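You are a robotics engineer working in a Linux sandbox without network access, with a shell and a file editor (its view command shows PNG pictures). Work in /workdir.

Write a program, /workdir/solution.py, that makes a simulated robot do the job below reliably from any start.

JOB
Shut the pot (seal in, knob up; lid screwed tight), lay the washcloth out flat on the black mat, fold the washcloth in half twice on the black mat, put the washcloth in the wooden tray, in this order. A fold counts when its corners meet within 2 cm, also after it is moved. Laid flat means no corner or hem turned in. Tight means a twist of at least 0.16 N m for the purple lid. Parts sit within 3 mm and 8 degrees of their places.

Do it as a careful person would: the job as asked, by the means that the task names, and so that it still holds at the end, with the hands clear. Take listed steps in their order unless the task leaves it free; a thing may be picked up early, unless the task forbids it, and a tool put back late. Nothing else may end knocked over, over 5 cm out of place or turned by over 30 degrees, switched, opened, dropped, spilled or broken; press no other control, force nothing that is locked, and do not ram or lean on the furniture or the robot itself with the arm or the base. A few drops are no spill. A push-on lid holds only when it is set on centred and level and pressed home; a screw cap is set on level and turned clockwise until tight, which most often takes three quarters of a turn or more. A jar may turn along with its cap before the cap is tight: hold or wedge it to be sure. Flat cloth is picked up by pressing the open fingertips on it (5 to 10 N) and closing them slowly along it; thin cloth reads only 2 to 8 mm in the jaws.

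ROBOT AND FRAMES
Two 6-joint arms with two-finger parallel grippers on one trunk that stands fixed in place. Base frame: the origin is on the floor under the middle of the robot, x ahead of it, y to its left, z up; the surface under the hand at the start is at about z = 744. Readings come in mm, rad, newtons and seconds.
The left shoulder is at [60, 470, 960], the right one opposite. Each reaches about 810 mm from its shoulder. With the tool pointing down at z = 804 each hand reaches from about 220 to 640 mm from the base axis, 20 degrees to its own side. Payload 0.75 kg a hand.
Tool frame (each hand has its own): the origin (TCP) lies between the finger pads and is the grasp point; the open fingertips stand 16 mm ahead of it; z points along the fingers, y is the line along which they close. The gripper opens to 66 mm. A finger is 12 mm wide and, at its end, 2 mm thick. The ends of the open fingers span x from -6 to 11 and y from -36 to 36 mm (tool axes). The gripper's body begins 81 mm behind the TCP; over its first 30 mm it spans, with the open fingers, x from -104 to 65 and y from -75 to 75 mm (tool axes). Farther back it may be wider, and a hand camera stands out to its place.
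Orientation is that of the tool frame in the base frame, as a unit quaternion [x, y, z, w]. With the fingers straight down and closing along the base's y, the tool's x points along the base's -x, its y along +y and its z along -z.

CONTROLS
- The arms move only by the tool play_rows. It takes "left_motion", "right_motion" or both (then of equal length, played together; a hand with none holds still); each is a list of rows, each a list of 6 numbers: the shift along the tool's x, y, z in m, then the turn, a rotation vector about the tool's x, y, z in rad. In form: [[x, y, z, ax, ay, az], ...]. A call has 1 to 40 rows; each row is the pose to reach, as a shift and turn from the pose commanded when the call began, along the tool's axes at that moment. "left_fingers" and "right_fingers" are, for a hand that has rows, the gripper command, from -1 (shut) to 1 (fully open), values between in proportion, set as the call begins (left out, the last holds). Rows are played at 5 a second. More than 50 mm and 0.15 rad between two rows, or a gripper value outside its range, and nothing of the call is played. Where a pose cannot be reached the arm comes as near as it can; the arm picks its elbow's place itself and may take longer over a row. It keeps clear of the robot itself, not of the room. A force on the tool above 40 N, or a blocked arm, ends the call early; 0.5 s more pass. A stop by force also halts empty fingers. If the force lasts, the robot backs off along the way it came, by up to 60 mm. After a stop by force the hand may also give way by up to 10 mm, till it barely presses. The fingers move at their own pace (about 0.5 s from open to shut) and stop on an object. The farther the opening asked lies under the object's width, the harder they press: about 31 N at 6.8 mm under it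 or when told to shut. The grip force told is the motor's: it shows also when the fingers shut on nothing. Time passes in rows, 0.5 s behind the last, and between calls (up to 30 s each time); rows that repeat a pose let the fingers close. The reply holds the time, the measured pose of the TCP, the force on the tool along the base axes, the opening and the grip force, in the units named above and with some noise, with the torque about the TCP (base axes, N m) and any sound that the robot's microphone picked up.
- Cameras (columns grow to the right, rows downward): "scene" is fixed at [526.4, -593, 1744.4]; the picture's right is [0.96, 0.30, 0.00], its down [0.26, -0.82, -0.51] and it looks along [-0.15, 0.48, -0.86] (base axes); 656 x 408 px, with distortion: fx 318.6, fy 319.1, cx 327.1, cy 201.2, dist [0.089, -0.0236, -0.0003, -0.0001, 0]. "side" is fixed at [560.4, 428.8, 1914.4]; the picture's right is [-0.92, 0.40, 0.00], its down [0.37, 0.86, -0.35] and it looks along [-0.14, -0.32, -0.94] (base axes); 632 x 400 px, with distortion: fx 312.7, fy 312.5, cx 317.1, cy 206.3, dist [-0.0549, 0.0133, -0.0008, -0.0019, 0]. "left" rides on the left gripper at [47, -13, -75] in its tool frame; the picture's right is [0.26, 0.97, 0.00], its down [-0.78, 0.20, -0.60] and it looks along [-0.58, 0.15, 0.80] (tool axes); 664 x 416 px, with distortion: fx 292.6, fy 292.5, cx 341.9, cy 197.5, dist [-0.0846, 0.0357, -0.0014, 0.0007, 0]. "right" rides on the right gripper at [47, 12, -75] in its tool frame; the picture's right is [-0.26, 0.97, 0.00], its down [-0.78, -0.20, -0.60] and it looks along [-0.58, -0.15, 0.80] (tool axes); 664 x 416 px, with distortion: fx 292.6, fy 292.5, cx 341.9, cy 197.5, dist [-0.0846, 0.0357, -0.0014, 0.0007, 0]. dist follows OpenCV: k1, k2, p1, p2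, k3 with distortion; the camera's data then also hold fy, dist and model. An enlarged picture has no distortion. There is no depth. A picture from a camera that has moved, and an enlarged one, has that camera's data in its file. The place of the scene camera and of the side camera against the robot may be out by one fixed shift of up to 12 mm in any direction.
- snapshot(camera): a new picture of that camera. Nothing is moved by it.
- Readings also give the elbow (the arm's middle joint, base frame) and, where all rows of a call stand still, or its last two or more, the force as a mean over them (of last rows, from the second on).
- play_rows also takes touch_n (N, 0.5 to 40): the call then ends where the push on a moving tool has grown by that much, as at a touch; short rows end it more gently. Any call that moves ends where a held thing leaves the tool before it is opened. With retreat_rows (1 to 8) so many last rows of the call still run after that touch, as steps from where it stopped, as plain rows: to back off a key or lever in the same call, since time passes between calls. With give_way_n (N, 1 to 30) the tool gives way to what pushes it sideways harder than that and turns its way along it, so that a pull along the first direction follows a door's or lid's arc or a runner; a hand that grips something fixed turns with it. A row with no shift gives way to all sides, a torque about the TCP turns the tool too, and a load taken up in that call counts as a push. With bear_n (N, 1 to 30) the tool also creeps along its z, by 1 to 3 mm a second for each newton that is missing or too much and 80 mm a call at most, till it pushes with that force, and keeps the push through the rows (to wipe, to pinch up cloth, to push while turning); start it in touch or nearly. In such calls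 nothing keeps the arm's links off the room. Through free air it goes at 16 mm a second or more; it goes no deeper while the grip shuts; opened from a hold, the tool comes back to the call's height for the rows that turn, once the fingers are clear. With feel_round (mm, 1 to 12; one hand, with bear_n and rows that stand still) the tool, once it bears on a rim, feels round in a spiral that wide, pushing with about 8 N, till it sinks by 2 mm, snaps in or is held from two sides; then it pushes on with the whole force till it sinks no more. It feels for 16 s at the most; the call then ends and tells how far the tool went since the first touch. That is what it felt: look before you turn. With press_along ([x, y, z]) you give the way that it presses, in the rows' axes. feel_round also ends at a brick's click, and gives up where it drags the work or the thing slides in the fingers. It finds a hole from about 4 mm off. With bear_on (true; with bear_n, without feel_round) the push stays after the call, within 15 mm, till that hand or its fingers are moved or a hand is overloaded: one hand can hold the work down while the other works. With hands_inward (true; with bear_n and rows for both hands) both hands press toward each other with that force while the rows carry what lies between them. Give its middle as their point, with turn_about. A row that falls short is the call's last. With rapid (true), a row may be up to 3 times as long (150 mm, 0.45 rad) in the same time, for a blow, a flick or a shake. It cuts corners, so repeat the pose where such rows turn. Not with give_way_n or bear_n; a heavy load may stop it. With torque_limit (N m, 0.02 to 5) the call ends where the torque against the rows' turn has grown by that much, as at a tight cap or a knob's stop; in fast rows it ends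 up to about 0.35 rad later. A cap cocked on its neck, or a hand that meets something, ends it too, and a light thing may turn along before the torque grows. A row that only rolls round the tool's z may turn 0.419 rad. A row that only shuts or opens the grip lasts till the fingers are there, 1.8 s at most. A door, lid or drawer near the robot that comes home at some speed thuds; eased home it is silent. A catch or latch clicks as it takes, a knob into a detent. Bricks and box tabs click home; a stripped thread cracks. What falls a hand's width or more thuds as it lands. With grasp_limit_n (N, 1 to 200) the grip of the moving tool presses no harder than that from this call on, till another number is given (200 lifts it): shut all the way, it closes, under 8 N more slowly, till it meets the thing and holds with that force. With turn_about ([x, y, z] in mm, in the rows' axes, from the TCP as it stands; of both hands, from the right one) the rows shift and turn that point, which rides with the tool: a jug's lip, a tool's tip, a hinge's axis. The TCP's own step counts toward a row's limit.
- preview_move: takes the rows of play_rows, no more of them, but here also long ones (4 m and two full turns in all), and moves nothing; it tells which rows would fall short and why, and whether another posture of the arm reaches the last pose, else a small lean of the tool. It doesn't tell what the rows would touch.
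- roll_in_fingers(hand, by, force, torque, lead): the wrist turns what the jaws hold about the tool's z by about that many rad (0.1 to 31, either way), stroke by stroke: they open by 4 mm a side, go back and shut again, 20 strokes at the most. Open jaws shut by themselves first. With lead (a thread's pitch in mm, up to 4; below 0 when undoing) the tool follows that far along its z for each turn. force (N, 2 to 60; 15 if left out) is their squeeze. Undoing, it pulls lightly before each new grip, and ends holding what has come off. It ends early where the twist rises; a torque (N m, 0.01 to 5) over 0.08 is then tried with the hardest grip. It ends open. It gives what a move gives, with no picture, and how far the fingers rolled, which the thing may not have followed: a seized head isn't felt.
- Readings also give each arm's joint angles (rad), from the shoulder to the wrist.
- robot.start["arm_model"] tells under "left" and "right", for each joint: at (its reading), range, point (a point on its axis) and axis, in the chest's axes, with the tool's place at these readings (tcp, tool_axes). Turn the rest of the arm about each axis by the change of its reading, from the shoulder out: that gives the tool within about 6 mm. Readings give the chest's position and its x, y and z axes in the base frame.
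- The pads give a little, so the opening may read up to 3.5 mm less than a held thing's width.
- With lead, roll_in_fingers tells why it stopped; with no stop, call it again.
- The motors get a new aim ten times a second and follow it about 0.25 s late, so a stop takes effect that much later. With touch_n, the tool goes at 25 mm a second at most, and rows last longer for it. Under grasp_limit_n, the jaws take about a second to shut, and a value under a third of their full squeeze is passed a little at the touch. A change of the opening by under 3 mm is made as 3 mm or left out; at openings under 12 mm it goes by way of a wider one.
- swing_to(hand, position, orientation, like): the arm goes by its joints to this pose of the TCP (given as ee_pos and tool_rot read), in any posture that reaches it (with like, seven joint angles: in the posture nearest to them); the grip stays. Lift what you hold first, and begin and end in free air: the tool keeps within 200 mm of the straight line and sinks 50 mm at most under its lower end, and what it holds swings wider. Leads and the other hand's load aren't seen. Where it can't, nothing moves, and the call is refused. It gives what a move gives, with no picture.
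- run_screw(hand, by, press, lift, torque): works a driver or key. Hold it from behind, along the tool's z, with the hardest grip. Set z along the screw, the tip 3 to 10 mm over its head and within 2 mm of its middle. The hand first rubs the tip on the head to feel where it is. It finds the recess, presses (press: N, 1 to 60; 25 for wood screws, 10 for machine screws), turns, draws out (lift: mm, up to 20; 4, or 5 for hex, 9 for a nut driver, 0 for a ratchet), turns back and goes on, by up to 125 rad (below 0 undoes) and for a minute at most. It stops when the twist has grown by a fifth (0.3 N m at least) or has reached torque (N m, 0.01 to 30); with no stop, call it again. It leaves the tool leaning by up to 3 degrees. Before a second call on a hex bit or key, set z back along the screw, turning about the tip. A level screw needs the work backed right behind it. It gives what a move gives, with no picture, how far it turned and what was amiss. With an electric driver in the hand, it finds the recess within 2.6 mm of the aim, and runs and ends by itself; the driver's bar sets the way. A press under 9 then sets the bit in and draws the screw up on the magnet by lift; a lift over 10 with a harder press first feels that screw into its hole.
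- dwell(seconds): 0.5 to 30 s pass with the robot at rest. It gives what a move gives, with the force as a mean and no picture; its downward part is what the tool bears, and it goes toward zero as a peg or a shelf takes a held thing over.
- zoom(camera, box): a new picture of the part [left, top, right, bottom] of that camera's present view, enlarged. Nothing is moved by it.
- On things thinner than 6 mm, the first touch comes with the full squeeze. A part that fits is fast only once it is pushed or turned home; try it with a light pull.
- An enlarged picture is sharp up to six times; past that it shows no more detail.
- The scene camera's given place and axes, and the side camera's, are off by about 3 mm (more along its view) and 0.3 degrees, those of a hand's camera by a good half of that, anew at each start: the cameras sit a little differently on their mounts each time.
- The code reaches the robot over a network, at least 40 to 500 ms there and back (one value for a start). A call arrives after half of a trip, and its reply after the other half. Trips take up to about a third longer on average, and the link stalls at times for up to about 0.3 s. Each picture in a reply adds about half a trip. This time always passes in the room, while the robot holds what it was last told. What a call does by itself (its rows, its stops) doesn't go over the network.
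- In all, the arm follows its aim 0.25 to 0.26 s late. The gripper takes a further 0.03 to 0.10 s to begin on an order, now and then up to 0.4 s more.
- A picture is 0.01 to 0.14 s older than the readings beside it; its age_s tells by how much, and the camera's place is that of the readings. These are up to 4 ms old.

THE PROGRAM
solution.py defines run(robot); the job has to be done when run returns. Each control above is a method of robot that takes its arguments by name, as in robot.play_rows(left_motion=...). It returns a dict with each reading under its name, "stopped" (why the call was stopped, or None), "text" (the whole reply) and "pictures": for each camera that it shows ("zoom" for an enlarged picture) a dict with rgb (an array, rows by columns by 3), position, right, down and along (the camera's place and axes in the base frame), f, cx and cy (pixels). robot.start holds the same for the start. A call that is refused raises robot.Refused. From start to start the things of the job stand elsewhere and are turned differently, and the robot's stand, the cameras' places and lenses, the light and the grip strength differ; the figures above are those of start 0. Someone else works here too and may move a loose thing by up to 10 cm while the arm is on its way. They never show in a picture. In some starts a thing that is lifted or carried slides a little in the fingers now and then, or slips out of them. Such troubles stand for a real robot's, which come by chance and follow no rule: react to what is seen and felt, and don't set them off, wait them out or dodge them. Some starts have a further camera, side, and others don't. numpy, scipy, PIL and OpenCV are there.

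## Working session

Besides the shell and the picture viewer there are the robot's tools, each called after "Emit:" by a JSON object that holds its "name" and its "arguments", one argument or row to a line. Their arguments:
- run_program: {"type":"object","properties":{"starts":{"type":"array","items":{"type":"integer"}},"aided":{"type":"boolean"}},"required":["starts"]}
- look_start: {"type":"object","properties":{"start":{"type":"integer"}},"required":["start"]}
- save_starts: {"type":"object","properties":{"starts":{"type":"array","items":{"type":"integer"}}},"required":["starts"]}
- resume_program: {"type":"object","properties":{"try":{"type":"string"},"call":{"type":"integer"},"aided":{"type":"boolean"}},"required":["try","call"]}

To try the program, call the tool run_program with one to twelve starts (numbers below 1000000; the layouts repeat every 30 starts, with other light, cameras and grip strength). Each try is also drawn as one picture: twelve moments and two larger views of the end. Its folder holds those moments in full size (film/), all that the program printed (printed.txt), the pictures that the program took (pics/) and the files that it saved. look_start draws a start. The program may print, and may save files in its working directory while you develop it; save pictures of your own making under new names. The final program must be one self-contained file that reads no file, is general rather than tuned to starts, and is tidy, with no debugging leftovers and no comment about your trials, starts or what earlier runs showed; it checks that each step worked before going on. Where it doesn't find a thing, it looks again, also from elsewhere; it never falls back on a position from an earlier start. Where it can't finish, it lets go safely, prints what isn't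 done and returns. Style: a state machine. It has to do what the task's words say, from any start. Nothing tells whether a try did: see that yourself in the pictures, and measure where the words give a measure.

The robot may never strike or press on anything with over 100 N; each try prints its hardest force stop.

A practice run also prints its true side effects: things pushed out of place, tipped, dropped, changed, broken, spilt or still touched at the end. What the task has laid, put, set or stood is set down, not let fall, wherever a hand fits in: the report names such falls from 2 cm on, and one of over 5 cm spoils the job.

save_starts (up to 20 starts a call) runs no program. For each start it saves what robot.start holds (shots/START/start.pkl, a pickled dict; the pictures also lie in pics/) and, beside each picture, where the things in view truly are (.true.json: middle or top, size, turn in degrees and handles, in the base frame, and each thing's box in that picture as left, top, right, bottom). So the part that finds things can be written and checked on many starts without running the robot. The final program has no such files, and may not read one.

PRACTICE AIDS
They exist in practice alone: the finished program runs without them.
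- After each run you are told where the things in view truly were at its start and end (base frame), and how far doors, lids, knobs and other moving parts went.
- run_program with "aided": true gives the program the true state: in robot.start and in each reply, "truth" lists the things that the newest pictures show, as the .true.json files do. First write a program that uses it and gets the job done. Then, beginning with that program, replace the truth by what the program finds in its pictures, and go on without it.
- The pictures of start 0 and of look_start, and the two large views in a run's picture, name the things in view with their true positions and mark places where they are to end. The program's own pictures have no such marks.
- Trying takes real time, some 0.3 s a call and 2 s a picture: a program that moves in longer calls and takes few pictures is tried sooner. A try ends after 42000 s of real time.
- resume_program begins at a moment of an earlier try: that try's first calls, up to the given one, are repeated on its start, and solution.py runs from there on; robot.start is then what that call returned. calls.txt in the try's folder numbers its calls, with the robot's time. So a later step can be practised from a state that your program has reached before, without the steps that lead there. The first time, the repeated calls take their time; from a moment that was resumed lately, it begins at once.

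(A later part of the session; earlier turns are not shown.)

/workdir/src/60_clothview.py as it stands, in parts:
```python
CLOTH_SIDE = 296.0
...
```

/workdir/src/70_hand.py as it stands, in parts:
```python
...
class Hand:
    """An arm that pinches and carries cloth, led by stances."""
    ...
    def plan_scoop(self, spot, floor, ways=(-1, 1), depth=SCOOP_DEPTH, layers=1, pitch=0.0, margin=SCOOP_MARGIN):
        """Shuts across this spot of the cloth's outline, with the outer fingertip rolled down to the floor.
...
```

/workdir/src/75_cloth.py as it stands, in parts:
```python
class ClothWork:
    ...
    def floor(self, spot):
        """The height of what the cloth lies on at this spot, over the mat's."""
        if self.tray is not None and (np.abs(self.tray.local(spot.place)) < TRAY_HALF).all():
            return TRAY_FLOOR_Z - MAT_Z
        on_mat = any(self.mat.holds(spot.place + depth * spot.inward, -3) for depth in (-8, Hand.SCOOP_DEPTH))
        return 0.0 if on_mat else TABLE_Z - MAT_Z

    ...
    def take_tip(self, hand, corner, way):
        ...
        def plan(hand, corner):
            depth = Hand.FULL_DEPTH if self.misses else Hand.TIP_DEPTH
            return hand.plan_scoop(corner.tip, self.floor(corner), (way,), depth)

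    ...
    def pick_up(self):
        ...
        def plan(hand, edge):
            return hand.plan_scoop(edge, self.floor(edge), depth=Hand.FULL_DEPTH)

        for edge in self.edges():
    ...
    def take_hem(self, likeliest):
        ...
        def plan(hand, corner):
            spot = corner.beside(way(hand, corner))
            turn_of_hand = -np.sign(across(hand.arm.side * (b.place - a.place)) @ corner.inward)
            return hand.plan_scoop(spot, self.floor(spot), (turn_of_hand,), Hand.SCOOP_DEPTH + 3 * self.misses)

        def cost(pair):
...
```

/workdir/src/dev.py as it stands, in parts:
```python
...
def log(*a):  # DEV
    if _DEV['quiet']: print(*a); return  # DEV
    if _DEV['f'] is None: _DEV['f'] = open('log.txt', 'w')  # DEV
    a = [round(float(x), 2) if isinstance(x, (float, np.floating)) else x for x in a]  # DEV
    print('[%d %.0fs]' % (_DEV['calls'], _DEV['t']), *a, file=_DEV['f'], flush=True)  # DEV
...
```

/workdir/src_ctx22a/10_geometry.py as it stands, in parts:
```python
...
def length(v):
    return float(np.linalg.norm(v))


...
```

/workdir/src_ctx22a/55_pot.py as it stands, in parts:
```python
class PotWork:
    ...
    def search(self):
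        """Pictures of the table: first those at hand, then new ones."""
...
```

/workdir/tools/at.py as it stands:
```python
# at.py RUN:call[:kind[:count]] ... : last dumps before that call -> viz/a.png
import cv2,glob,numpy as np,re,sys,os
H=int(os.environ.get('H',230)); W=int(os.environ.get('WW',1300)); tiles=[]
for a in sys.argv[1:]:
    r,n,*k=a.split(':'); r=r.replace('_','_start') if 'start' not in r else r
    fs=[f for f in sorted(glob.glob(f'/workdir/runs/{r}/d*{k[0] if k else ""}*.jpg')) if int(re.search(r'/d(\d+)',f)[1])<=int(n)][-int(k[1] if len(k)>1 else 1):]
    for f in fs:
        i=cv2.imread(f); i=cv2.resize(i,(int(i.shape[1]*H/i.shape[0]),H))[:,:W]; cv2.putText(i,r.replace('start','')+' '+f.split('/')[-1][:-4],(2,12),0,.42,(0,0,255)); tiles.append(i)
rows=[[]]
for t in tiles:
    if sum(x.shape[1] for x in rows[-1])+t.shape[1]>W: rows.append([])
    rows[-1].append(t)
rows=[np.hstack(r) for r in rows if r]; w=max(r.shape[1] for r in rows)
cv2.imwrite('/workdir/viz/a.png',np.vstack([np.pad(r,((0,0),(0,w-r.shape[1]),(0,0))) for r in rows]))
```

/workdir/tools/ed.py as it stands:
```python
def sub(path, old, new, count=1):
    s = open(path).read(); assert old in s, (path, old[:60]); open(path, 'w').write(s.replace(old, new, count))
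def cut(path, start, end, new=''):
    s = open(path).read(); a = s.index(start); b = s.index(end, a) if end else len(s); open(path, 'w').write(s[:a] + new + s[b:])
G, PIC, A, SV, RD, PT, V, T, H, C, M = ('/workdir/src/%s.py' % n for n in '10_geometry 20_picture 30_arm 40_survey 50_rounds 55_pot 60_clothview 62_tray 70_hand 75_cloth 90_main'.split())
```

View /workdir/viz/a.png

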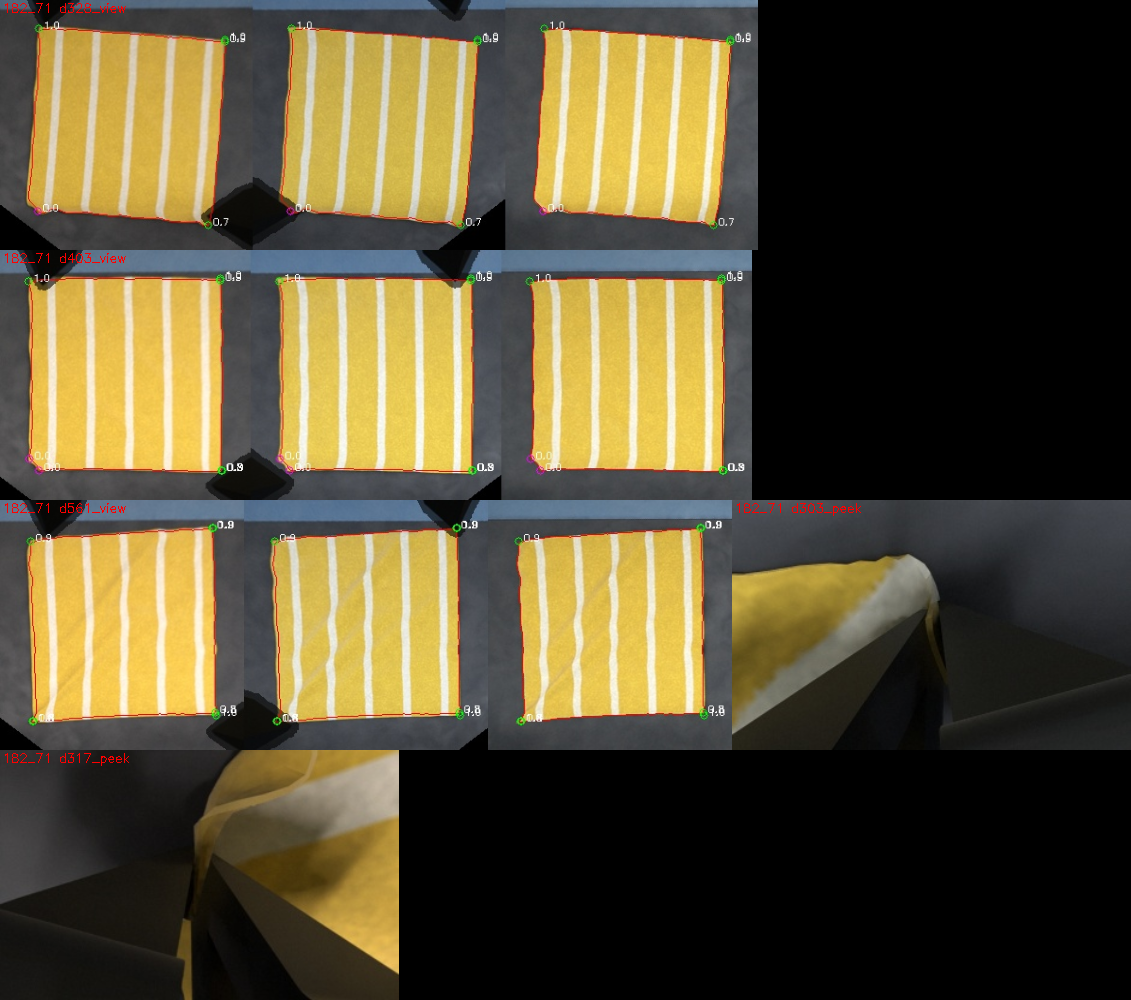

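```bash
cd /workdir; grep "STATE\|HANG\|TROUBLE\|stopped\|  shut\|cloth \[" runs/182_start83/log.txt | sed -n 12,200p | grep -v "find_cloth\|judge_cloth" | awk '!/cloth \[/ || prev !~ /cloth \[/ {print} {prev=$0}' | cut -c1-150 | head -90
```

```text
[79 98s]    shut 52.6
[90 113s] STATE turn_lid 1
[103 140s] STATE turn_lid 2
[113 166s]    stopped: stopped in row 27 (left hand): the torque grew by the amount asked; the commanded pose is now the measured one
[113 166s]    told: {'stopped in row 27 (left hand)': 'the torque grew by the amount asked; the commanded pose is now the measured one'}
[125 180s] STATE trail 1
[132 192s]   shut left 2.2 moved [0.9 7.7 1.7] roll 2.7 [ 3.2 -1.   6. ]
[133 192s] cloth [[534, 457, -3], [571, 388, -3], [431, 471, -2], [461, 606, -1]] open 0.31 top 54.0 pairs 138 all 244
[137 204s] HANG left 286.0 ('true', 281, 'held at', array([ 61., 143., 244., 284.]))
[140 216s] STATE stretch 1
[144 220s] cloth [[344, 12, 12], [465, 42, 23], [484, 187, 4], [370, 23, 3]] open 0.32 top 50.0 pairs 147 all 224
[149 229s]   shut right 1.4 moved [4.1 7.2 1.5] roll 4.1 [-4.6 -7.2  8.4]
[150 229s] cloth [[351, 20, 6], [465, 42, 23], [485, 187, 4], [370, 24, 2]] open 0.32 top 50.0 pairs 148 all 214
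[163 257s]   shut left 1.9 moved [ 9.9 -1.5  3.9] roll 4.22 [-5.6  3.6 10.8]
[164 257s] cloth [[601, -38, 23], [543, 116, 1], [554, 165, 11], [543, 22, 2]] open 0.26 top 40.0 pairs 86 all 209
[164 257s] STATE lay 1
[175 286s] cloth [[337, -81, 7], [570, 44, 17], [341, 184, 1], [561, 67, 31]] open 0.4 top 31.0 pairs 265 all 270
[176 288s] STATE trail 2
[183 301s]   shut left 2.2 moved [4.6 5.5 2.8] roll 2.66 [ 3.2 -3.6  7. ]
[184 301s] cloth [[337, -82, 8], [549, 37, 27], [346, 184, 1], [519, 37, 11]] open 0.37 top 36.0 pairs 244 all 266
[188 310s] HANG left 316.0 ('true', 313, 'held at', array([ 57., 142., 154., 313.]))
[191 322s] STATE stretch 2
[195 327s] cloth [[305, 22, 7], [500, 40, 4], [532, 249, 45], [485, 65, 3]] open 0.36 top 45.0 pairs 196 all 323
[200 336s]   shut right 0.0 moved [8.1 1.9 2.1] roll 3.94 [-2.1 -3.8 11.6]
[201 336s] cloth [[307, 22, 0], [499, 40, 4], [532, 248, 45], [484, 66, 3]] open 0.36 top 45.0 pairs 193 all 322
[209 348s]   shut right 0.0 moved [9.4 2.6 1.9] roll 2.82 [-3.  -6.5 11.4]
[210 348s] cloth [[304, 19, 0], [499, 41, 4], [533, 248, 45], [484, 66, 3]] open 0.36 top 45.0 pairs 196 all 327
[218 359s]   shut right 0.0 moved [10.7  3.3  2.2] roll 2.93 [-1.4 -3.9 11.3]
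[219 359s] cloth [[308, 19, 0], [498, 42, 4], [532, 247, 45], [483, 67, 3]] open 0.36 top 45.0 pairs 191 all 323
[222 363s] TROUBLE stretch the fingers got no hold of the cloth
[223 363s] cloth [[303, 18, 1], [498, 42, 4], [533, 247, 45], [483, 67, 3]] open 0.37 top 45.0 pairs 196 all 328
[234 377s] STATE trail 3
[241 391s]   shut left 1.8 moved [-4.1 -9.9  3.4] roll 2.72 [ 3.5 -1.6  6.9]
[242 391s] cloth [[303, 18, 1], [498, 42, 4], [547, 261, 16], [483, 67, 3]] open 0.4 top 40.0 pairs 205 all 345
[246 401s] HANG left 404.0 ('true', 386, 'held at', array([ 16., 247., 277., 398.]))
[249 414s] STATE stretch 3
[253 418s] cloth [[470, -109, 1], [452, 118, 8], [615, 270, 21], [435, 94, 1]] open 0.45 top 31.0 pairs 223 all 406
[258 428s]   shut right 0.0 moved [0.5 6.9 1.4] roll 3.9 [-6.3 -6.1 12.4]
[259 428s] cloth [[469, -104, 0], [451, 119, 8], [616, 269, 21], [435, 94, 1]] open 0.44 top 30.0 pairs 223 all 401
[267 439s]   shut right 0.0 moved [2.  6.6 1.6] roll 2.49 [-1.8 -2.8 12.5]
[268 439s] cloth [[470, -101, 0], [452, 117, 4], [617, 269, 20], [436, 94, 1]] open 0.44 top 28.0 pairs 225 all 399
[276 450s]   shut right 0.0 moved [0.3 9.9 2. ] roll 2.98 [-1.1 -0.5 11.4]
[277 450s] cloth [[483, -104, 1], [452, 117, 4], [617, 270, 19], [436, 94, 1]] open 0.44 top 28.0 pairs 226 all 398
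[280 455s] TROUBLE stretch the fingers got no hold of the cloth
[281 455s] cloth [[481, -115, 1], [452, 117, 4], [617, 270, 19], [436, 94, 1]] open 0.45 top 28.0 pairs 226 all 409
[292 470s] STATE trail 4
[296 479s] TROUBLE trail the cloth is out of reach
[305 488s] STATE trail 5
[312 506s]   shut left 3.2 moved [ 9.6 -3.2  5. ] roll 3.32 [-4.1  2.7  9.7]
[313 506s] cloth [[486, -113, 1], [448, 127, 1], [629, 276, 7], [440, 99, 1]] open 0.42 top 30.0 pairs 235 all 414
[317 518s] HANG left 346.0 ('true', 359, 'held at', array([ 58., 189., 211., 362.]))
[320 530s] STATE stretch 4
[324 534s] cloth [[357, -34, 5], [476, 144, 12], [615, 178, 19], [448, 108, 1]] open 0.35 top 30.0 pairs 169 all 334
[329 544s]   shut right 0.0 moved [4.1 6.1 1.7] roll 3.86 [-5.4 -8.1 11.7]
[330 544s] cloth [[364, -26, 0], [476, 144, 12], [615, 180, 22], [448, 108, 1]] open 0.34 top 29.0 pairs 158 all 325
[338 554s]   shut right 1.4 moved [3.8 7.6 1.8] roll 3.06 [-2.8 -3.3  9.8]
[339 554s] cloth [[374, -22, 14], [477, 143, 12], [614, 184, 26], [448, 108, 1]] open 0.33 top 29.0 pairs 150 all 317
[352 585s]   shut left 3.0 moved [ 8.9 -3.6  2.2] roll 3.94 [-1.4  1.5 13.3]
[353 585s] cloth [[592, -69, 26], [454, 129, 1], [643, 280, 3], [454, 109, 17]] open 0.44 top 27.0 pairs 242 all 353
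[353 585s] STATE lay 2
[363 608s] cloth [[349, -96, 31], [327, 168, 11], [596, 204, 12], [320, 154, 6]] open 0.49 top 31.0 pairs 271 all 389
[364 609s] STATE trail 6
[371 622s]   shut left 1.8 moved [10.4 -0.   1.7] roll 2.85 [-2.3  4.7 10.6]
[372 622s] cloth [[338, -91, 31], [327, 146, 25], [593, 206, 15], [320, 154, 6]] open 0.46 top 31.0 pairs 273 all 392
[376 632s] HANG left 342.0 ('true', 336, 'held at', array([ 61., 177., 282., 340.]))
[379 644s] STATE stretch 5
[383 648s] cloth [[456, 166, 1], [537, 208, 38], [345, 117, 5], [357, -8, 1]] open 0.32 top 39.0 pairs 126 all 284
[388 657s]   shut right 1.3 moved [4.6 5.8 1.6] roll 3.78 [-4.3 -6.7  9.4]
[389 657s] cloth [[456, 166, 1], [537, 209, 37], [345, 117, 5], [363, -5, 6]] open 0.33 top 38.0 pairs 123 all 278
[402 684s]   shut left 0.0 moved [5.6 0.4 2.3] roll 3.83 [-3.6  3.8 10.8]
[403 684s] cloth [[456, 167, 32], [559, 215, 29], [408, 48, 1], [598, -61, 23]] open 0.47 top 34.0 pairs 220 all 279
[411 694s]   shut left 1.8 moved [9.1 1.8 2.2] roll 2.59 [-3.   3.8 10.4]
[412 694s] cloth [[456, 166, 32], [559, 215, 29], [410, 53, 1], [598, -61, 22]] open 0.47 top 34.0 pairs 221 all 279
[412 694s] STATE lay 3
[423 723s] cloth [[627, -73, 1], [586, 113, 45], [334, 169, 14], [334, -73, 6]] open 0.84 top 45.0 pairs 242 all 380
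[443 758s]   shut left 8.5 moved [14.1  8.9  1. ] roll 3.21 [-4.  19.4 13.3]
[443 758s]   shut right 7.8 moved [ 4.3 -4.8  1.3] roll 1.99 [-11.5 -22.3  20.3]
[445 758s] cloth [[627, -73, 1], [586, 114, 45], [353, 168, 1], [336, -74, 1]] open 0.83 top 45.0 pairs 243 all 365
[445 758s] STATE lay 4
[447 762s]    stopped: stopped in row 4 (right hand): the held thing left the tool; the commanded pose is now the measured one
[447 762s]    told: {'stopped in row 4 (right hand)': 'the held thing left the tool; the commanded pose is now the measured one'}
[447 762s] TROUBLE lay the cloth slipped or the hand was stopped
[448 762s] cloth [[628, -72, 1], [594, 87, 2], [352, 162, 59], [335, -72, 6]] open 0.8 top 70.0 pairs 241 all 366
[464 783s] STATE trail 7
[471 796s]   shut right 1.9 moved [-1.4  8.9  1.3] roll 2.79 [-4.5 -4.2  8.1]
[472 796s] cloth [[610, -86, 1], [587, 71, 2], [337, 167, 16], [355, -81, 6]] open 0.75 top 23.0 pairs 249 all 373
[476 806s] HANG right 338.0 ('true', 332, 'held at', array([ 52., 186., 271., 333.]))
[479 819s] STATE stretch 6
[483 823s] cloth [[679, -16, -3], [424, 76, 9], [333, 20, 1], [468, -49, 1]] open 0.4 top 37.0 pairs 214 all 348
[488 832s]   shut left 0.0 moved [ 6.4 -2.2  1. ] roll 3.96 [-3.6  5.6 10.7]
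```

```bash
cd /workdir; awk -F'[][ ]' '($2>=196 && $2<=219) || ($2>=254&&$2<=259)|| ($2>=424 && $2<=447)' runs/182_start83/log.txt | grep -v "told\|cloth \[" | cut -c1-210; H=200 python3 tools/at.py 182_83:219::6 182_83:277::6 182_83:445:peek
```

```text
[197 331s] view area 0.04 []
[197 331s]   close look right [299.   20.8] [-6.9  0.5] err [-13.2  -0.8]
[199 335s]   landed right [304.6  23.9   1.2] off [2.4 1.7 1.4] yaw 101.82 lean [3.7 0.8] roll 3.65 [ -5.9 -10.5  13.9]
[200 336s]   shut right 0.0 moved [8.1 1.9 2.1] roll 3.94 [-2.1 -3.8 11.6]
[206 342s] view area 0.04 []
[206 342s]   close look right [292.1  21.3] [-0.9 -3.8] err [-12.2  -1.6]
[208 346s]   landed right [305.3  22.1   1.2] off [2.4 2.9 1.5] yaw 108.33 lean [2.6 0.9] roll 2.55 [ -6.  -10.7  13.2]
[209 348s]   shut right 0.0 moved [9.4 2.6 1.9] roll 2.82 [-3.  -6.5 11.4]
[215 353s] view area 0.04 []
[215 353s]   close look right [291.1  17.4] [ 3.1 -0.7] err [-10.   -1.3]
[217 357s]   landed right [306.6  21.8   1.2] off [3.  3.4 1.5] yaw 112.3 lean [2.6 1.1] roll 2.5 [-4.  -6.8 14.7]
[218 359s]   shut right 0.0 moved [10.7  3.3  2.2] roll 2.93 [-1.4 -3.9 11.3]
[255 422s] view area 0.04 []
[255 422s]   close look right [ 471.8 -120.1] [2.  0.8] err [  3.5 -10.3]
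[257 426s]   landed right [ 474.5 -110.6    1.2] off [1.3 1.7 0.8] yaw 175.57 lean [0.3 3.8] roll 3.53 [-11.3 -11.3  14.8]
[258 428s]   shut right 0.0 moved [0.5 6.9 1.4] roll 3.9 [-6.3 -6.1 12.4]
[424 724s] checkpoint 424_judge_cloth
[426 730s] view area 0.10 [([337, 19], 90, 1.0, [90, 36]), ([335, -75], 89, 1.0, [90, 90])]
[426 730s]   close look left [334.6 -75. ] [0.2 0.2] err [ 0.5 -1.9]
[427 730s] view area 0.09 [([632, -74], 89, 1.0, [96, 96])]
[427 730s]   close look right [625.7 -72.1] [ 6.5 -1.7] err [ 4.9 -0.9]
[428 731s] TROUBLE judge_cloth the hand did not get to the cloth
[429 731s] STATE find_cloth 5
[430 732s] checkpoint 430_find_cloth
[432 739s] view area 0.81 [([333, -72], 84, 1.0, [288, 258]), ([627, -71], 90, 1.0, [210, 288])]
[436 742s] view area 0.79 [([626, -72], 91, 1.0, [216, 288]), ([333, -72], 84, 0.9, [294, 258]), ([334, 190], 85, 0.5, [258, 264])]
[436 742s] sheet [483.3  49.2] sides [299.1 263.6 293.9 213. ] fill 1.012 gaps [0.8 6.  1.1 3.5] share 0.811 blunt [12. 18. 11. 17.] turn 0.0
[436 742s] STATE judge_cloth 8
[437 744s] checkpoint 437_judge_cloth
[439 748s] view area 0.08 [([339, 97], 90, 0.9, [90, 90]), ([337, 191], 85, 0.5, [90, 84])]
[439 748s]   close look left [333.7 190. ] [3.7 1. ] err [ 3.1 22. ]
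[440 748s] view area 0.09 [([339, 22], 92, 0.8, [96, 84]), ([335, -74], 85, 0.8, [90, 96])]
[440 748s]   close look right [333.2 -72.2] [ 1.4 -2. ] err [ 0.3 -1.2]
[442 753s]   landed left [343.7 169.    1.2] off [12.   7.6  0.9] yaw -89.76 lean [3.4 0. ] roll 3.25 [-3.3 18.2 15.9]
[442 753s]   landed right [341.9 -52.5   1.2] off [ 9.6 -5.6  2. ] yaw 87.12 lean [ 3.4 -0.2] roll 2.72 [ -7.7 -20.9  18.8]
[443 758s]   shut left 8.5 moved [14.1  8.9  1. ] roll 3.21 [-4.  19.4 13.3]
[443 758s]   shut right 7.8 moved [ 4.3 -4.8  1.3] roll 1.99 [-11.5 -22.3  20.3]
[445 758s] STATE lay 4
[446 760s] checkpoint 446_lay
[447 762s]    stopped: stopped in row 4 (right hand): the held thing left the tool; the commanded pose is now the measured one
[447 762s]   carried left 1.8 [352.9 172.8  61.7] off [-358.1  -10.2 -258.3] yaw -90.0 tilt 3.33
[447 762s]   carried right 0.0 [346.5 -57.8  58.4] off [-364.5   11.2 -261.6] yaw 90.0 tilt 3.13
[447 762s] TROUBLE lay the cloth slipped or the hand was stopped
```

View /workdir/viz/a.png

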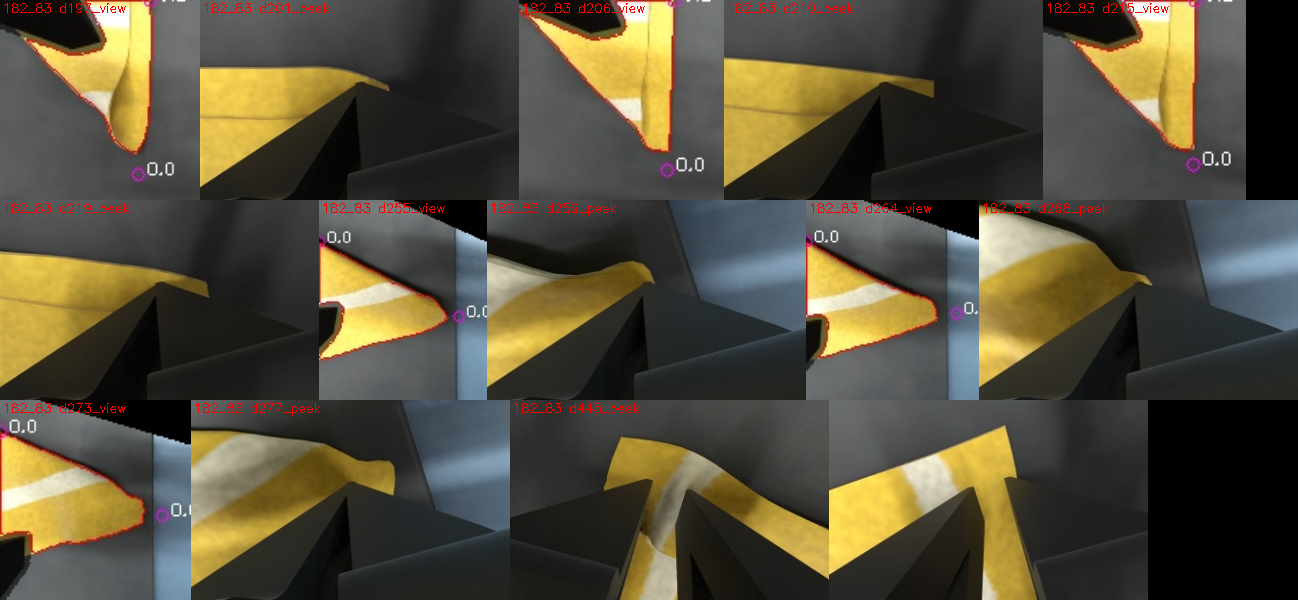

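```bash
cd /workdir; cat > tools/miss.py <<'EOF'
import sys,glob,re,numpy as np
for d in sorted(sum((glob.glob('/workdir/runs/%s*'%a) for a in sys.argv[1:]),[])):
    o={'left':'','right':''}; st=''; cal={}; z={'left':[],'right':[]}
    for l in open(d+'/log.txt'):
        if 'STATE' in l: st=l.split()[3]
        m=re.search(r'  landed (left|right) .*? off \[(.*?)\]',l)
        if m and st in('stretch','judge_cloth'): z[m[1]].append(float(m[2].split()[2]))
        m=re.search(r'  shut (left|right) (\S+) moved',l)
        if m and st in('trail','stretch','judge_cloth','fold_twice'):
            c={'trail':'t','stretch':'s','judge_cloth':'h','fold_twice':'f'}[st]
            o[m[1]]+=c.upper() if float(m[2])<.3 else c
    if any(c.isupper() for c in o['left']+o['right']): print(d.split('/')[-1],'L',o['left'],'%.1f'%np.mean(z['left'] or [0]),'R',o['right'],'%.1f'%np.mean(z['right'] or [0]))
    else: print(d.split('/')[-1][-2:],len(o['left']+o['right']),end='; ')
EOF
python3 tools/miss.py 172 173 174 180 182; grep -n "def lowest_nip" -A8 src/*.py
```

```text
12 0; 12 0; 26 0; 174_start27 L ttSsh 0.2 R shf 2.4
174_start28 L tSs 1.6 R sf 0.8
174_start29 L tSs -0.6 R sf 1.2
174_start35 L tSsh 1.2 R tshf -0.0
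174_start40 L ts -1.2 R Ssf 1.8
174_start46 L tsh 0.4 R Sshf -0.0
174_start48 L ts 1.1 R tSsf -0.2
174_start49 L tSs 0.5 R sf 1.1
174_start50 L ts 0.7 R Ssf 1.8
52 0; 55 4; 180_start33 L tTtstSstsTtsh 0.7 R sssstSshf 2.5
180_start35 L tstSss 1.6 R SsftsfttSSsf 0.4
180_start38 L tsSshts 0.4 R SsftshftSst 0.7
180_start40 L ttSshhtstttSs -0.6 R SSSshhfSstsfs 2.5
180_start48 L tSsststss 1.5 R tsftSsSsSsfttSs -0.2
180_start53 L tstSstshh 0.6 R tSsSSsfttSsHhh 2.0
182_start62 L TTts 0.4 R sf 1.9
182_start63 L ts 0.6 R SsFf 0.6
182_start65 L ts 1.5 R Ssf 0.8
182_start68 L ts 0.1 R Ssf 1.2
182_start70 L ts -0.7 R Ssf 0.2
182_start71 L tshtttshHhsh 0.6 R SshsSshhtsh -0.4
182_start74 L tsts 0.6 R tSsfSsf 0.5
182_start76 L tSSSSsh 0.9 R ttshf -0.1
182_start77 L tSss -0.0 R stSsf 1.7
182_start78 L ts -0.7 R Ssf 0.8
182_start83 L tstttstSshSstS 1.6 R sSSSSSSSsshtsfSs 1.3
182_start85 L ts -0.3 R SstSsf 2.7
src/10_geometry.py:77:def lowest_nip(tilt):
src/10_geometry.py-78-    """Where the fingertips meet the table, in the tool frame: at their lower corner if the hand leans."""
src/10_geometry.py-79-    return np.array([2.5 + 7 * np.clip(tilt / 0.25, -1.0, 1.0), 0.0, FINGER_TIP])
src/10_geometry.py-80-
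src/10_geometry.py-81-
src/10_geometry.py-82-class Pose:
src/10_geometry.py-83-    def __init__(self, p, R):
src/10_geometry.py-84-        self.p = np.array(p, float)
src/10_geometry.py-85-        self.R = np.array(R, float)
```

```bash
cd /workdir; PYTHONPATH=tools python3 - <<'EOF'
from ed import *
sub(C, '''            depth = Hand.FULL_DEPTH if self.misses else Hand.TIP_DEPTH
''', '''            depth = (Hand.TIP_DEPTH, Hand.FULL_DEPTH, Hand.FULL_DEPTH + 7)[self.misses]
''')
sub(C, '''            return hand.plan_scoop(edge, self.floor(edge), depth=Hand.FULL_DEPTH)
''', '''            return hand.plan_scoop(edge, self.floor(edge), depth=Hand.FULL_DEPTH + 4 * self.misses)
''')
sub(C, '''            return hand.plan_scoop(spot, self.floor(spot), (turn_of_hand,), Hand.SCOOP_DEPTH + 3 * self.misses)
''', '''            lean_apart = max(CLOTH_SIDE - 8 - length(a.place - b.place), 0.0) / 160
            return hand.plan_scoop(spot, self.floor(spot), (turn_of_hand,), Hand.SCOOP_DEPTH + 3 * self.misses, pitch=lean_apart)
''')
EOF
./mk 'peek=1,checkpoints=1,halt_time=1500'
```

```text
(no output)
```

Emit:
{"name": "run_program", "arguments": {
  "starts": [30,32,34,36,37,39,41,42,43,44,45,47],
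  "aided": true
}}

```text
start 30: the program ran to its end; ended at 1508 s after 866 calls; force stops 0; side effects: none; picture: runs/183_start30/film.png
truly, at the start (base frame, mm): body butter pot middle [329.0, 371.0, 766.0], turned -95.0 degrees; white seal middle [411.0, 619.0, 746.0], turned 43.0 degrees; purple lid middle [316.0, 464.0, 750.0], turned -130.0 degrees; washcloth middle [558.0, 479.0, 757.0], its own corners [[566.0, 471.0, 741.0], [602.0, 387.0, 741.0], [498.0, 544.0, 741.0], [534.0, 623.0, 746.0]], 30% lying open; black mat top [490.0, 50.0, 744.0], turned -90.0 degrees; cloth tray top [495.0, -364.0, 746.0], turned -90.0 degrees
truly, at the end (base frame, mm): body butter pot middle [327.0, 372.0, 766.0], turned -99.0 degrees; white seal middle [327.0, 372.0, 792.0], turned 48.0 degrees; purple lid middle [327.0, 372.0, 793.0], turned 142.0 degrees; washcloth middle [491.0, -3.0, 746.0], its own corners [[339.0, 142.0, 752.0], [349.0, -146.0, 755.0], [635.0, -147.0, 755.0], [630.0, 144.0, 745.0]], 97% lying open; black mat top [490.0, 50.0, 744.0], turned -90.0 degrees; cloth tray top [495.0, -364.0, 746.0], turned -90.0 degrees
judge_cloth: from close by the cloth does not look as it did
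judge_cloth: from close by the cloth does not look as it did
stow: the folds have come apart
trail: the cloth does not hang from the hand
fold_once: the first fold is not neat
lay: the cloth slipped or the hand was stopped
trail: the fingers got no hold of the cloth

start 32: the program ran to its end; ended at 628 s after 401 calls; force stops 0; side effects: none; picture: runs/183_start32/film.png
truly, at the start (base frame, mm): body butter pot middle [318.0, 627.0, 766.0], turned -85.0 degrees; white seal middle [351.0, 351.0, 746.0], turned 7.0 degrees; purple lid middle [325.0, 470.0, 750.0], turned 90.0 degrees; washcloth middle [563.0, 427.0, 763.0], its own corners [[599.0, 435.0, 748.0], [598.0, 323.0, 752.0], [485.0, 410.0, 744.0], [493.0, 538.0, 746.0]], 24% lying open; black mat top [490.0, 50.0, 744.0], turned -90.0 degrees; cloth tray top [509.0, -323.0, 746.0], turned -94.0 degrees
truly, at the end (base frame, mm): body butter pot middle [316.0, 561.0, 766.0], turned -87.0 degrees; white seal middle [316.0, 561.0, 792.0], turned 44.0 degrees; purple lid middle [316.0, 561.0, 793.0], turned 23.0 degrees; washcloth middle [459.0, -312.0, 750.0], its own corners [[536.0, -242.0, 753.0], [537.0, -246.0, 754.0], [526.0, -248.0, 747.0], [524.0, -241.0, 747.0]], 26% lying open; black mat top [490.0, 50.0, 744.0], turned -90.0 degrees; cloth tray top [509.0, -323.0, 746.0], turned -94.0 degrees; wooden tray middle [509.0, -323.0, 754.0], turned -94.0 degrees
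trail: the fingers got no hold of the cloth
Done.

start 34: the program ran to its end; ended at 1304 s after 806 calls; force stops 0; side effects: none; picture: runs/183_start34/film.png
truly, at the start (base frame, mm): body butter pot middle [427.0, 305.0, 766.0], turned -95.0 degrees; white seal middle [426.0, 435.0, 746.0], turned -159.0 degrees; purple lid middle [394.0, 519.0, 750.0], turned 163.0 degrees; washcloth middle [620.0, 347.0, 768.0], its own corners [[623.0, 352.0, 741.0], [646.0, 258.0, 741.0], [559.0, 393.0, 741.0], [629.0, 464.0, 743.0]], 22% lying open; black mat top [540.0, 0.0, 744.0], turned -90.0 degrees; cloth tray top [533.0, -401.0, 746.0], turned -90.0 degrees
truly, at the end (base frame, mm): body butter pot middle [426.0, 304.0, 766.0], turned -97.0 degrees; white seal middle [425.0, 305.0, 792.0], turned -179.0 degrees; purple lid middle [426.0, 304.0, 793.0], turned 5.0 degrees; washcloth middle [489.0, -399.0, 750.0], its own corners [[566.0, -346.0, 761.0], [554.0, -329.0, 761.0], [556.0, -324.0, 750.0], [561.0, -334.0, 750.0]], 27% lying open; black mat top [540.0, 0.0, 744.0], turned -90.0 degrees; cloth tray top [533.0, -401.0, 746.0], turned -90.0 degrees; wooden tray middle [533.0, -401.0, 754.0], turned -90.0 degrees
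fold_twice: the second fold is not neat
fold_twice: the corners of the strip's tail do not meet
fold_twice: the corners of the strip's tail do not meet
stretch: the cloth slipped or the hand was stopped
Done.

start 36: the program ran to its end; ended at 699 s after 413 calls; force stops 2, the hardest at 55 N; side effects: none; picture: runs/183_start36/film.png
truly, at the start (base frame, mm): body butter pot middle [339.0, 287.0, 766.0], turned 37.0 degrees; white seal middle [325.0, 370.0, 746.0], turned 32.0 degrees; purple lid middle [331.0, 462.0, 750.0], turned 60.0 degrees; washcloth middle [572.0, 396.0, 761.0], its own corners [[605.0, 395.0, 743.0], [622.0, 312.0, 747.0], [533.0, 378.0, 741.0], [511.0, 536.0, 752.0]], 26% lying open; black mat top [490.0, 0.0, 744.0], turned -90.0 degrees; cloth tray top [465.0, -400.0, 746.0], turned -85.0 degrees
truly, at the end (base frame, mm): body butter pot middle [324.0, 289.0, 766.0], turned 10.0 degrees; white seal middle [324.0, 289.0, 792.0], turned -8.0 degrees; purple lid middle [324.0, 289.0, 793.0], turned -71.0 degrees; washcloth middle [444.0, -400.0, 750.0], its own corners [[496.0, -313.0, 751.0], [491.0, -311.0, 750.0], [489.0, -313.0, 747.0], [505.0, -327.0, 751.0]], 27% lying open; black mat top [490.0, 0.0, 744.0], turned -90.0 degrees; cloth tray top [465.0, -400.0, 746.0], turned -85.0 degrees; wooden tray middle [465.0, -400.0, 754.0], turned -85.0 degrees
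trail: from close by the cloth does not look as it did
stretch: the cloth slipped or the hand was stopped
trail: from close by the cloth does not look as it did
trail: from close by the cloth does not look as it did
Done.

start 37: the program ran to its end; ended at 464 s after 295 calls; force stops 0; side effects: none; picture: runs/183_start37/film.png
truly, at the start (base frame, mm): body butter pot middle [422.0, 301.0, 766.0], turned -172.0 degrees; white seal middle [413.0, 432.0, 746.0], turned -110.0 degrees; purple lid middle [326.0, 456.0, 750.0], turned -59.0 degrees; washcloth middle [626.0, 393.0, 762.0], its own corners [[640.0, 384.0, 741.0], [700.0, 320.0, 742.0], [533.0, 405.0, 741.0], [582.0, 519.0, 743.0]], 29% lying open; black mat top [540.0, 0.0, 744.0], turned -90.0 degrees; cloth tray top [548.0, -354.0, 746.0], turned -89.0 degrees
truly, at the end (base frame, mm): body butter pot middle [410.0, 303.0, 766.0], turned 156.0 degrees; white seal middle [410.0, 303.0, 792.0], turned -160.0 degrees; purple lid middle [410.0, 303.0, 793.0], turned 168.0 degrees; washcloth middle [494.0, -347.0, 750.0], its own corners [[554.0, -268.0, 748.0], [561.0, -282.0, 747.0], [556.0, -270.0, 751.0], [554.0, -270.0, 750.0]], 26% lying open; black mat top [540.0, 0.0, 744.0], turned -90.0 degrees; cloth tray top [548.0, -354.0, 746.0], turned -89.0 degrees; wooden tray middle [548.0, -354.0, 754.0], turned -89.0 degrees
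Done.

start 39: the program ran to its end; ended at 473 s after 303 calls; force stops 0; side effects: none; picture: runs/183_start39/film.png
truly, at the start (base frame, mm): body butter pot middle [306.0, 319.0, 766.0], turned -93.0 degrees; white seal middle [394.0, 351.0, 746.0], turned 6.0 degrees; purple lid middle [368.0, 487.0, 750.0], turned 169.0 degrees; washcloth middle [550.0, 413.0, 762.0], its own corners [[563.0, 410.0, 741.0], [593.0, 322.0, 746.0], [496.0, 465.0, 741.0], [568.0, 547.0, 744.0]], 24% lying open; black mat top [490.0, 50.0, 744.0], turned -90.0 degrees; cloth tray top [534.0, -301.0, 746.0], turned -90.0 degrees
truly, at the end (base frame, mm): body butter pot middle [301.0, 319.0, 766.0], turned -114.0 degrees; white seal middle [301.0, 319.0, 792.0], turned -27.0 degrees; purple lid middle [301.0, 319.0, 793.0], turned 11.0 degrees; washcloth middle [485.0, -297.0, 750.0], its own corners [[551.0, -224.0, 756.0], [553.0, -225.0, 758.0], [551.0, -225.0, 749.0], [549.0, -221.0, 751.0]], 26% lying open; black mat top [490.0, 50.0, 744.0], turned -90.0 degrees; cloth tray top [534.0, -301.0, 746.0], turned -90.0 degrees; wooden tray middle [534.0, -301.0, 754.0], turned -90.0 degrees
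set_lid_on: the lid did not go over the neck
Done.

start 41: the program ran to its end; ended at 685 s after 411 calls; force stops 0; side effects: none; picture: runs/183_start41/film.png
truly, at the start (base frame, mm): body butter pot middle [298.0, 301.0, 766.0], turned -161.0 degrees; white seal middle [233.0, 428.0, 746.0], turned 97.0 degrees; purple lid middle [333.0, 467.0, 750.0], turned -138.0 degrees; washcloth middle [534.0, 377.0, 756.0], its own corners [[569.0, 379.0, 746.0], [573.0, 287.0, 741.0], [475.0, 414.0, 741.0], [500.0, 529.0, 744.0]], 29% lying open; black mat top [440.0, 0.0, 744.0], turned -90.0 degrees; cloth tray top [498.0, -369.0, 746.0], turned -84.0 degrees
truly, at the end (base frame, mm): body butter pot middle [319.0, 381.0, 766.0], turned 178.0 degrees; white seal middle [318.0, 381.0, 792.0], turned 45.0 degrees; purple lid middle [319.0, 381.0, 793.0], turned 57.0 degrees; washcloth middle [451.0, -373.0, 751.0], its own corners [[515.0, -297.0, 750.0], [513.0, -298.0, 748.0], [518.0, -300.0, 747.0], [514.0, -301.0, 752.0]], 26% lying open; black mat top [440.0, 0.0, 744.0], turned -90.0 degrees; cloth tray top [498.0, -369.0, 746.0], turned -84.0 degrees; wooden tray middle [498.0, -369.0, 754.0], turned -84.0 degrees
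stretch: the cloth slipped or the hand was stopped
Done.

start 42: the program ran to its end; ended at 1394 s after 632 calls; force stops 0; side effects: none; picture: runs/183_start42/film.png
truly, at the start (base frame, mm): body butter pot middle [391.0, 278.0, 766.0], turned 90.0 degrees; white seal middle [386.0, 436.0, 746.0], turned -82.0 degrees; purple lid middle [470.0, 508.0, 750.0], turned -61.0 degrees; washcloth middle [575.0, 325.0, 755.0], its own corners [[622.0, 330.0, 745.0], [620.0, 247.0, 741.0], [535.0, 310.0, 741.0], [547.0, 486.0, 742.0]], 36% lying open; black mat top [540.0, 0.0, 744.0], turned -90.0 degrees; cloth tray top [584.0, -380.0, 746.0], turned -85.0 degrees
truly, at the end (base frame, mm): body butter pot middle [376.0, 281.0, 766.0], turned 61.0 degrees; white seal middle [375.0, 281.0, 792.0], turned -135.0 degrees; purple lid middle [376.0, 281.0, 793.0], turned 124.0 degrees; washcloth middle [543.0, -387.0, 750.0], its own corners [[598.0, -304.0, 753.0], [594.0, -306.0, 764.0], [604.0, -312.0, 747.0], [596.0, -302.0, 752.0]], 26% lying open; black mat top [540.0, 0.0, 744.0], turned -90.0 degrees; cloth tray top [584.0, -380.0, 746.0], turned -85.0 degrees; wooden tray middle [584.0, -380.0, 754.0], turned -85.0 degrees
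stow: the folds have come apart
trail: the cloth does not hang from the hand
Done.

start 43: the program ran to its end; ended at 1522 s after 924 calls; force stops 0; side effects: none; picture: runs/183_start43/film.png
truly, at the start (base frame, mm): body butter pot middle [354.0, 429.0, 766.0], turned 7.0 degrees; white seal middle [268.0, 482.0, 746.0], turned -109.0 degrees; purple lid middle [355.0, 527.0, 750.0], turned 66.0 degrees; washcloth middle [579.0, 408.0, 762.0], its own corners [[604.0, 407.0, 741.0], [662.0, 328.0, 750.0], [494.0, 432.0, 742.0], [527.0, 526.0, 741.0]], 29% lying open; black mat top [490.0, 50.0, 744.0], turned -90.0 degrees; cloth tray top [493.0, -357.0, 746.0], turned -98.0 degrees
truly, at the end (base frame, mm): body butter pot middle [345.0, 426.0, 766.0], turned -16.0 degrees; white seal middle [344.0, 426.0, 792.0], turned -144.0 degrees; purple lid middle [345.0, 426.0, 793.0], turned -90.0 degrees; washcloth middle [452.0, -3.0, 746.0], its own corners [[581.0, -149.0, 764.0], [607.0, 136.0, 745.0], [315.0, 153.0, 749.0], [293.0, -139.0, 751.0]], 100% lying open; black mat top [490.0, 50.0, 744.0], turned -90.0 degrees; cloth tray top [493.0, -357.0, 746.0], turned -98.0 degrees
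stow: the folds have come apart
trail: the cloth does not hang from the hand
stow: the folds have come apart
trail: the cloth does not hang from the hand
stow: the folds have come apart
trail: the cloth does not hang from the hand

start 44: the program ran to its end; ended at 578 s after 323 calls; force stops 0; side effects: none; picture: runs/183_start44/film.png
truly, at the start (base frame, mm): body butter pot middle [339.0, 327.0, 766.0], turned -68.0 degrees; white seal middle [357.0, 444.0, 746.0], turned 83.0 degrees; purple lid middle [335.0, 545.0, 750.0], turned -18.0 degrees; washcloth middle [546.0, 432.0, 762.0], its own corners [[562.0, 430.0, 741.0], [601.0, 344.0, 741.0], [467.0, 466.0, 741.0], [480.0, 557.0, 742.0]], 26% lying open; black mat top [490.0, 50.0, 744.0], turned -90.0 degrees; cloth tray top [463.0, -355.0, 746.0], turned -90.0 degrees; wooden tray middle [463.0, -355.0, 754.0], turned -90.0 degrees
truly, at the end (base frame, mm): body butter pot middle [326.0, 329.0, 766.0], turned -88.0 degrees; white seal middle [326.0, 329.0, 792.0], turned 44.0 degrees; purple lid middle [326.0, 329.0, 793.0], turned -144.0 degrees; washcloth middle [413.0, -354.0, 750.0], its own corners [[487.0, -293.0, 751.0], [480.0, -282.0, 747.0], [480.0, -282.0, 749.0], [483.0, -281.0, 751.0]], 25% lying open; black mat top [490.0, 50.0, 744.0], turned -90.0 degrees; cloth tray top [463.0, -355.0, 746.0], turned -90.0 degrees; wooden tray middle [463.0, -355.0, 754.0], turned -90.0 degrees
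Done.

start 45: the program ran to its end; ended at 589 s after 303 calls; force stops 0; side effects: none; picture: runs/183_start45/film.png
truly, at the start (base frame, mm): body butter pot middle [352.0, 399.0, 766.0], turned -26.0 degrees; white seal middle [276.0, 403.0, 746.0], turned 6.0 degrees; purple lid middle [342.0, 508.0, 750.0], turned 153.0 degrees; washcloth middle [564.0, 402.0, 757.0], its own corners [[608.0, 405.0, 745.0], [610.0, 311.0, 741.0], [512.0, 449.0, 741.0], [533.0, 547.0, 742.0]], 31% lying open; black mat top [490.0, 50.0, 744.0], turned -90.0 degrees; cloth tray top [571.0, -327.0, 746.0], turned -93.0 degrees
truly, at the end (base frame, mm): body butter pot middle [350.0, 396.0, 766.0], turned -44.0 degrees; white seal middle [350.0, 396.0, 793.0], turned -14.0 degrees; purple lid middle [350.0, 396.0, 793.0], turned 20.0 degrees; washcloth middle [520.0, -329.0, 750.0], its own corners [[579.0, -253.0, 747.0], [587.0, -260.0, 758.0], [585.0, -253.0, 751.0], [581.0, -252.0, 750.0]], 27% lying open; black mat top [490.0, 50.0, 744.0], turned -90.0 degrees; cloth tray top [571.0, -327.0, 746.0], turned -93.0 degrees; wooden tray middle [571.0, -327.0, 754.0], turned -93.0 degrees
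Done.

start 47: the program ran to its end; ended at 513 s after 319 calls; force stops 1, the hardest at 42 N; side effects: none; picture: runs/183_start47/film.png
truly, at the start (base frame, mm): body butter pot middle [381.0, 340.0, 766.0], turned 1.0 degrees; white seal middle [367.0, 270.0, 746.0], turned -107.0 degrees; purple lid middle [412.0, 439.0, 750.0], turned 103.0 degrees; washcloth middle [634.0, 390.0, 760.0], its own corners [[635.0, 375.0, 741.0], [657.0, 295.0, 741.0], [556.0, 441.0, 741.0], [628.0, 523.0, 742.0]], 27% lying open; black mat top [540.0, 0.0, 744.0], turned -90.0 degrees; cloth tray top [494.0, -378.0, 746.0], turned -89.0 degrees
truly, at the end (base frame, mm): body butter pot middle [372.0, 341.0, 766.0], turned -64.0 degrees; white seal middle [372.0, 342.0, 792.0], turned -138.0 degrees; purple lid middle [372.0, 341.0, 793.0], turned -89.0 degrees; washcloth middle [450.0, -374.0, 750.0], its own corners [[524.0, -306.0, 747.0], [519.0, -311.0, 757.0], [517.0, -302.0, 750.0], [520.0, -302.0, 748.0]], 26% lying open; black mat top [540.0, 0.0, 744.0], turned -90.0 degrees; cloth tray top [494.0, -378.0, 746.0], turned -89.0 degrees; wooden tray middle [494.0, -378.0, 754.0], turned -89.0 degrees
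Done.
```

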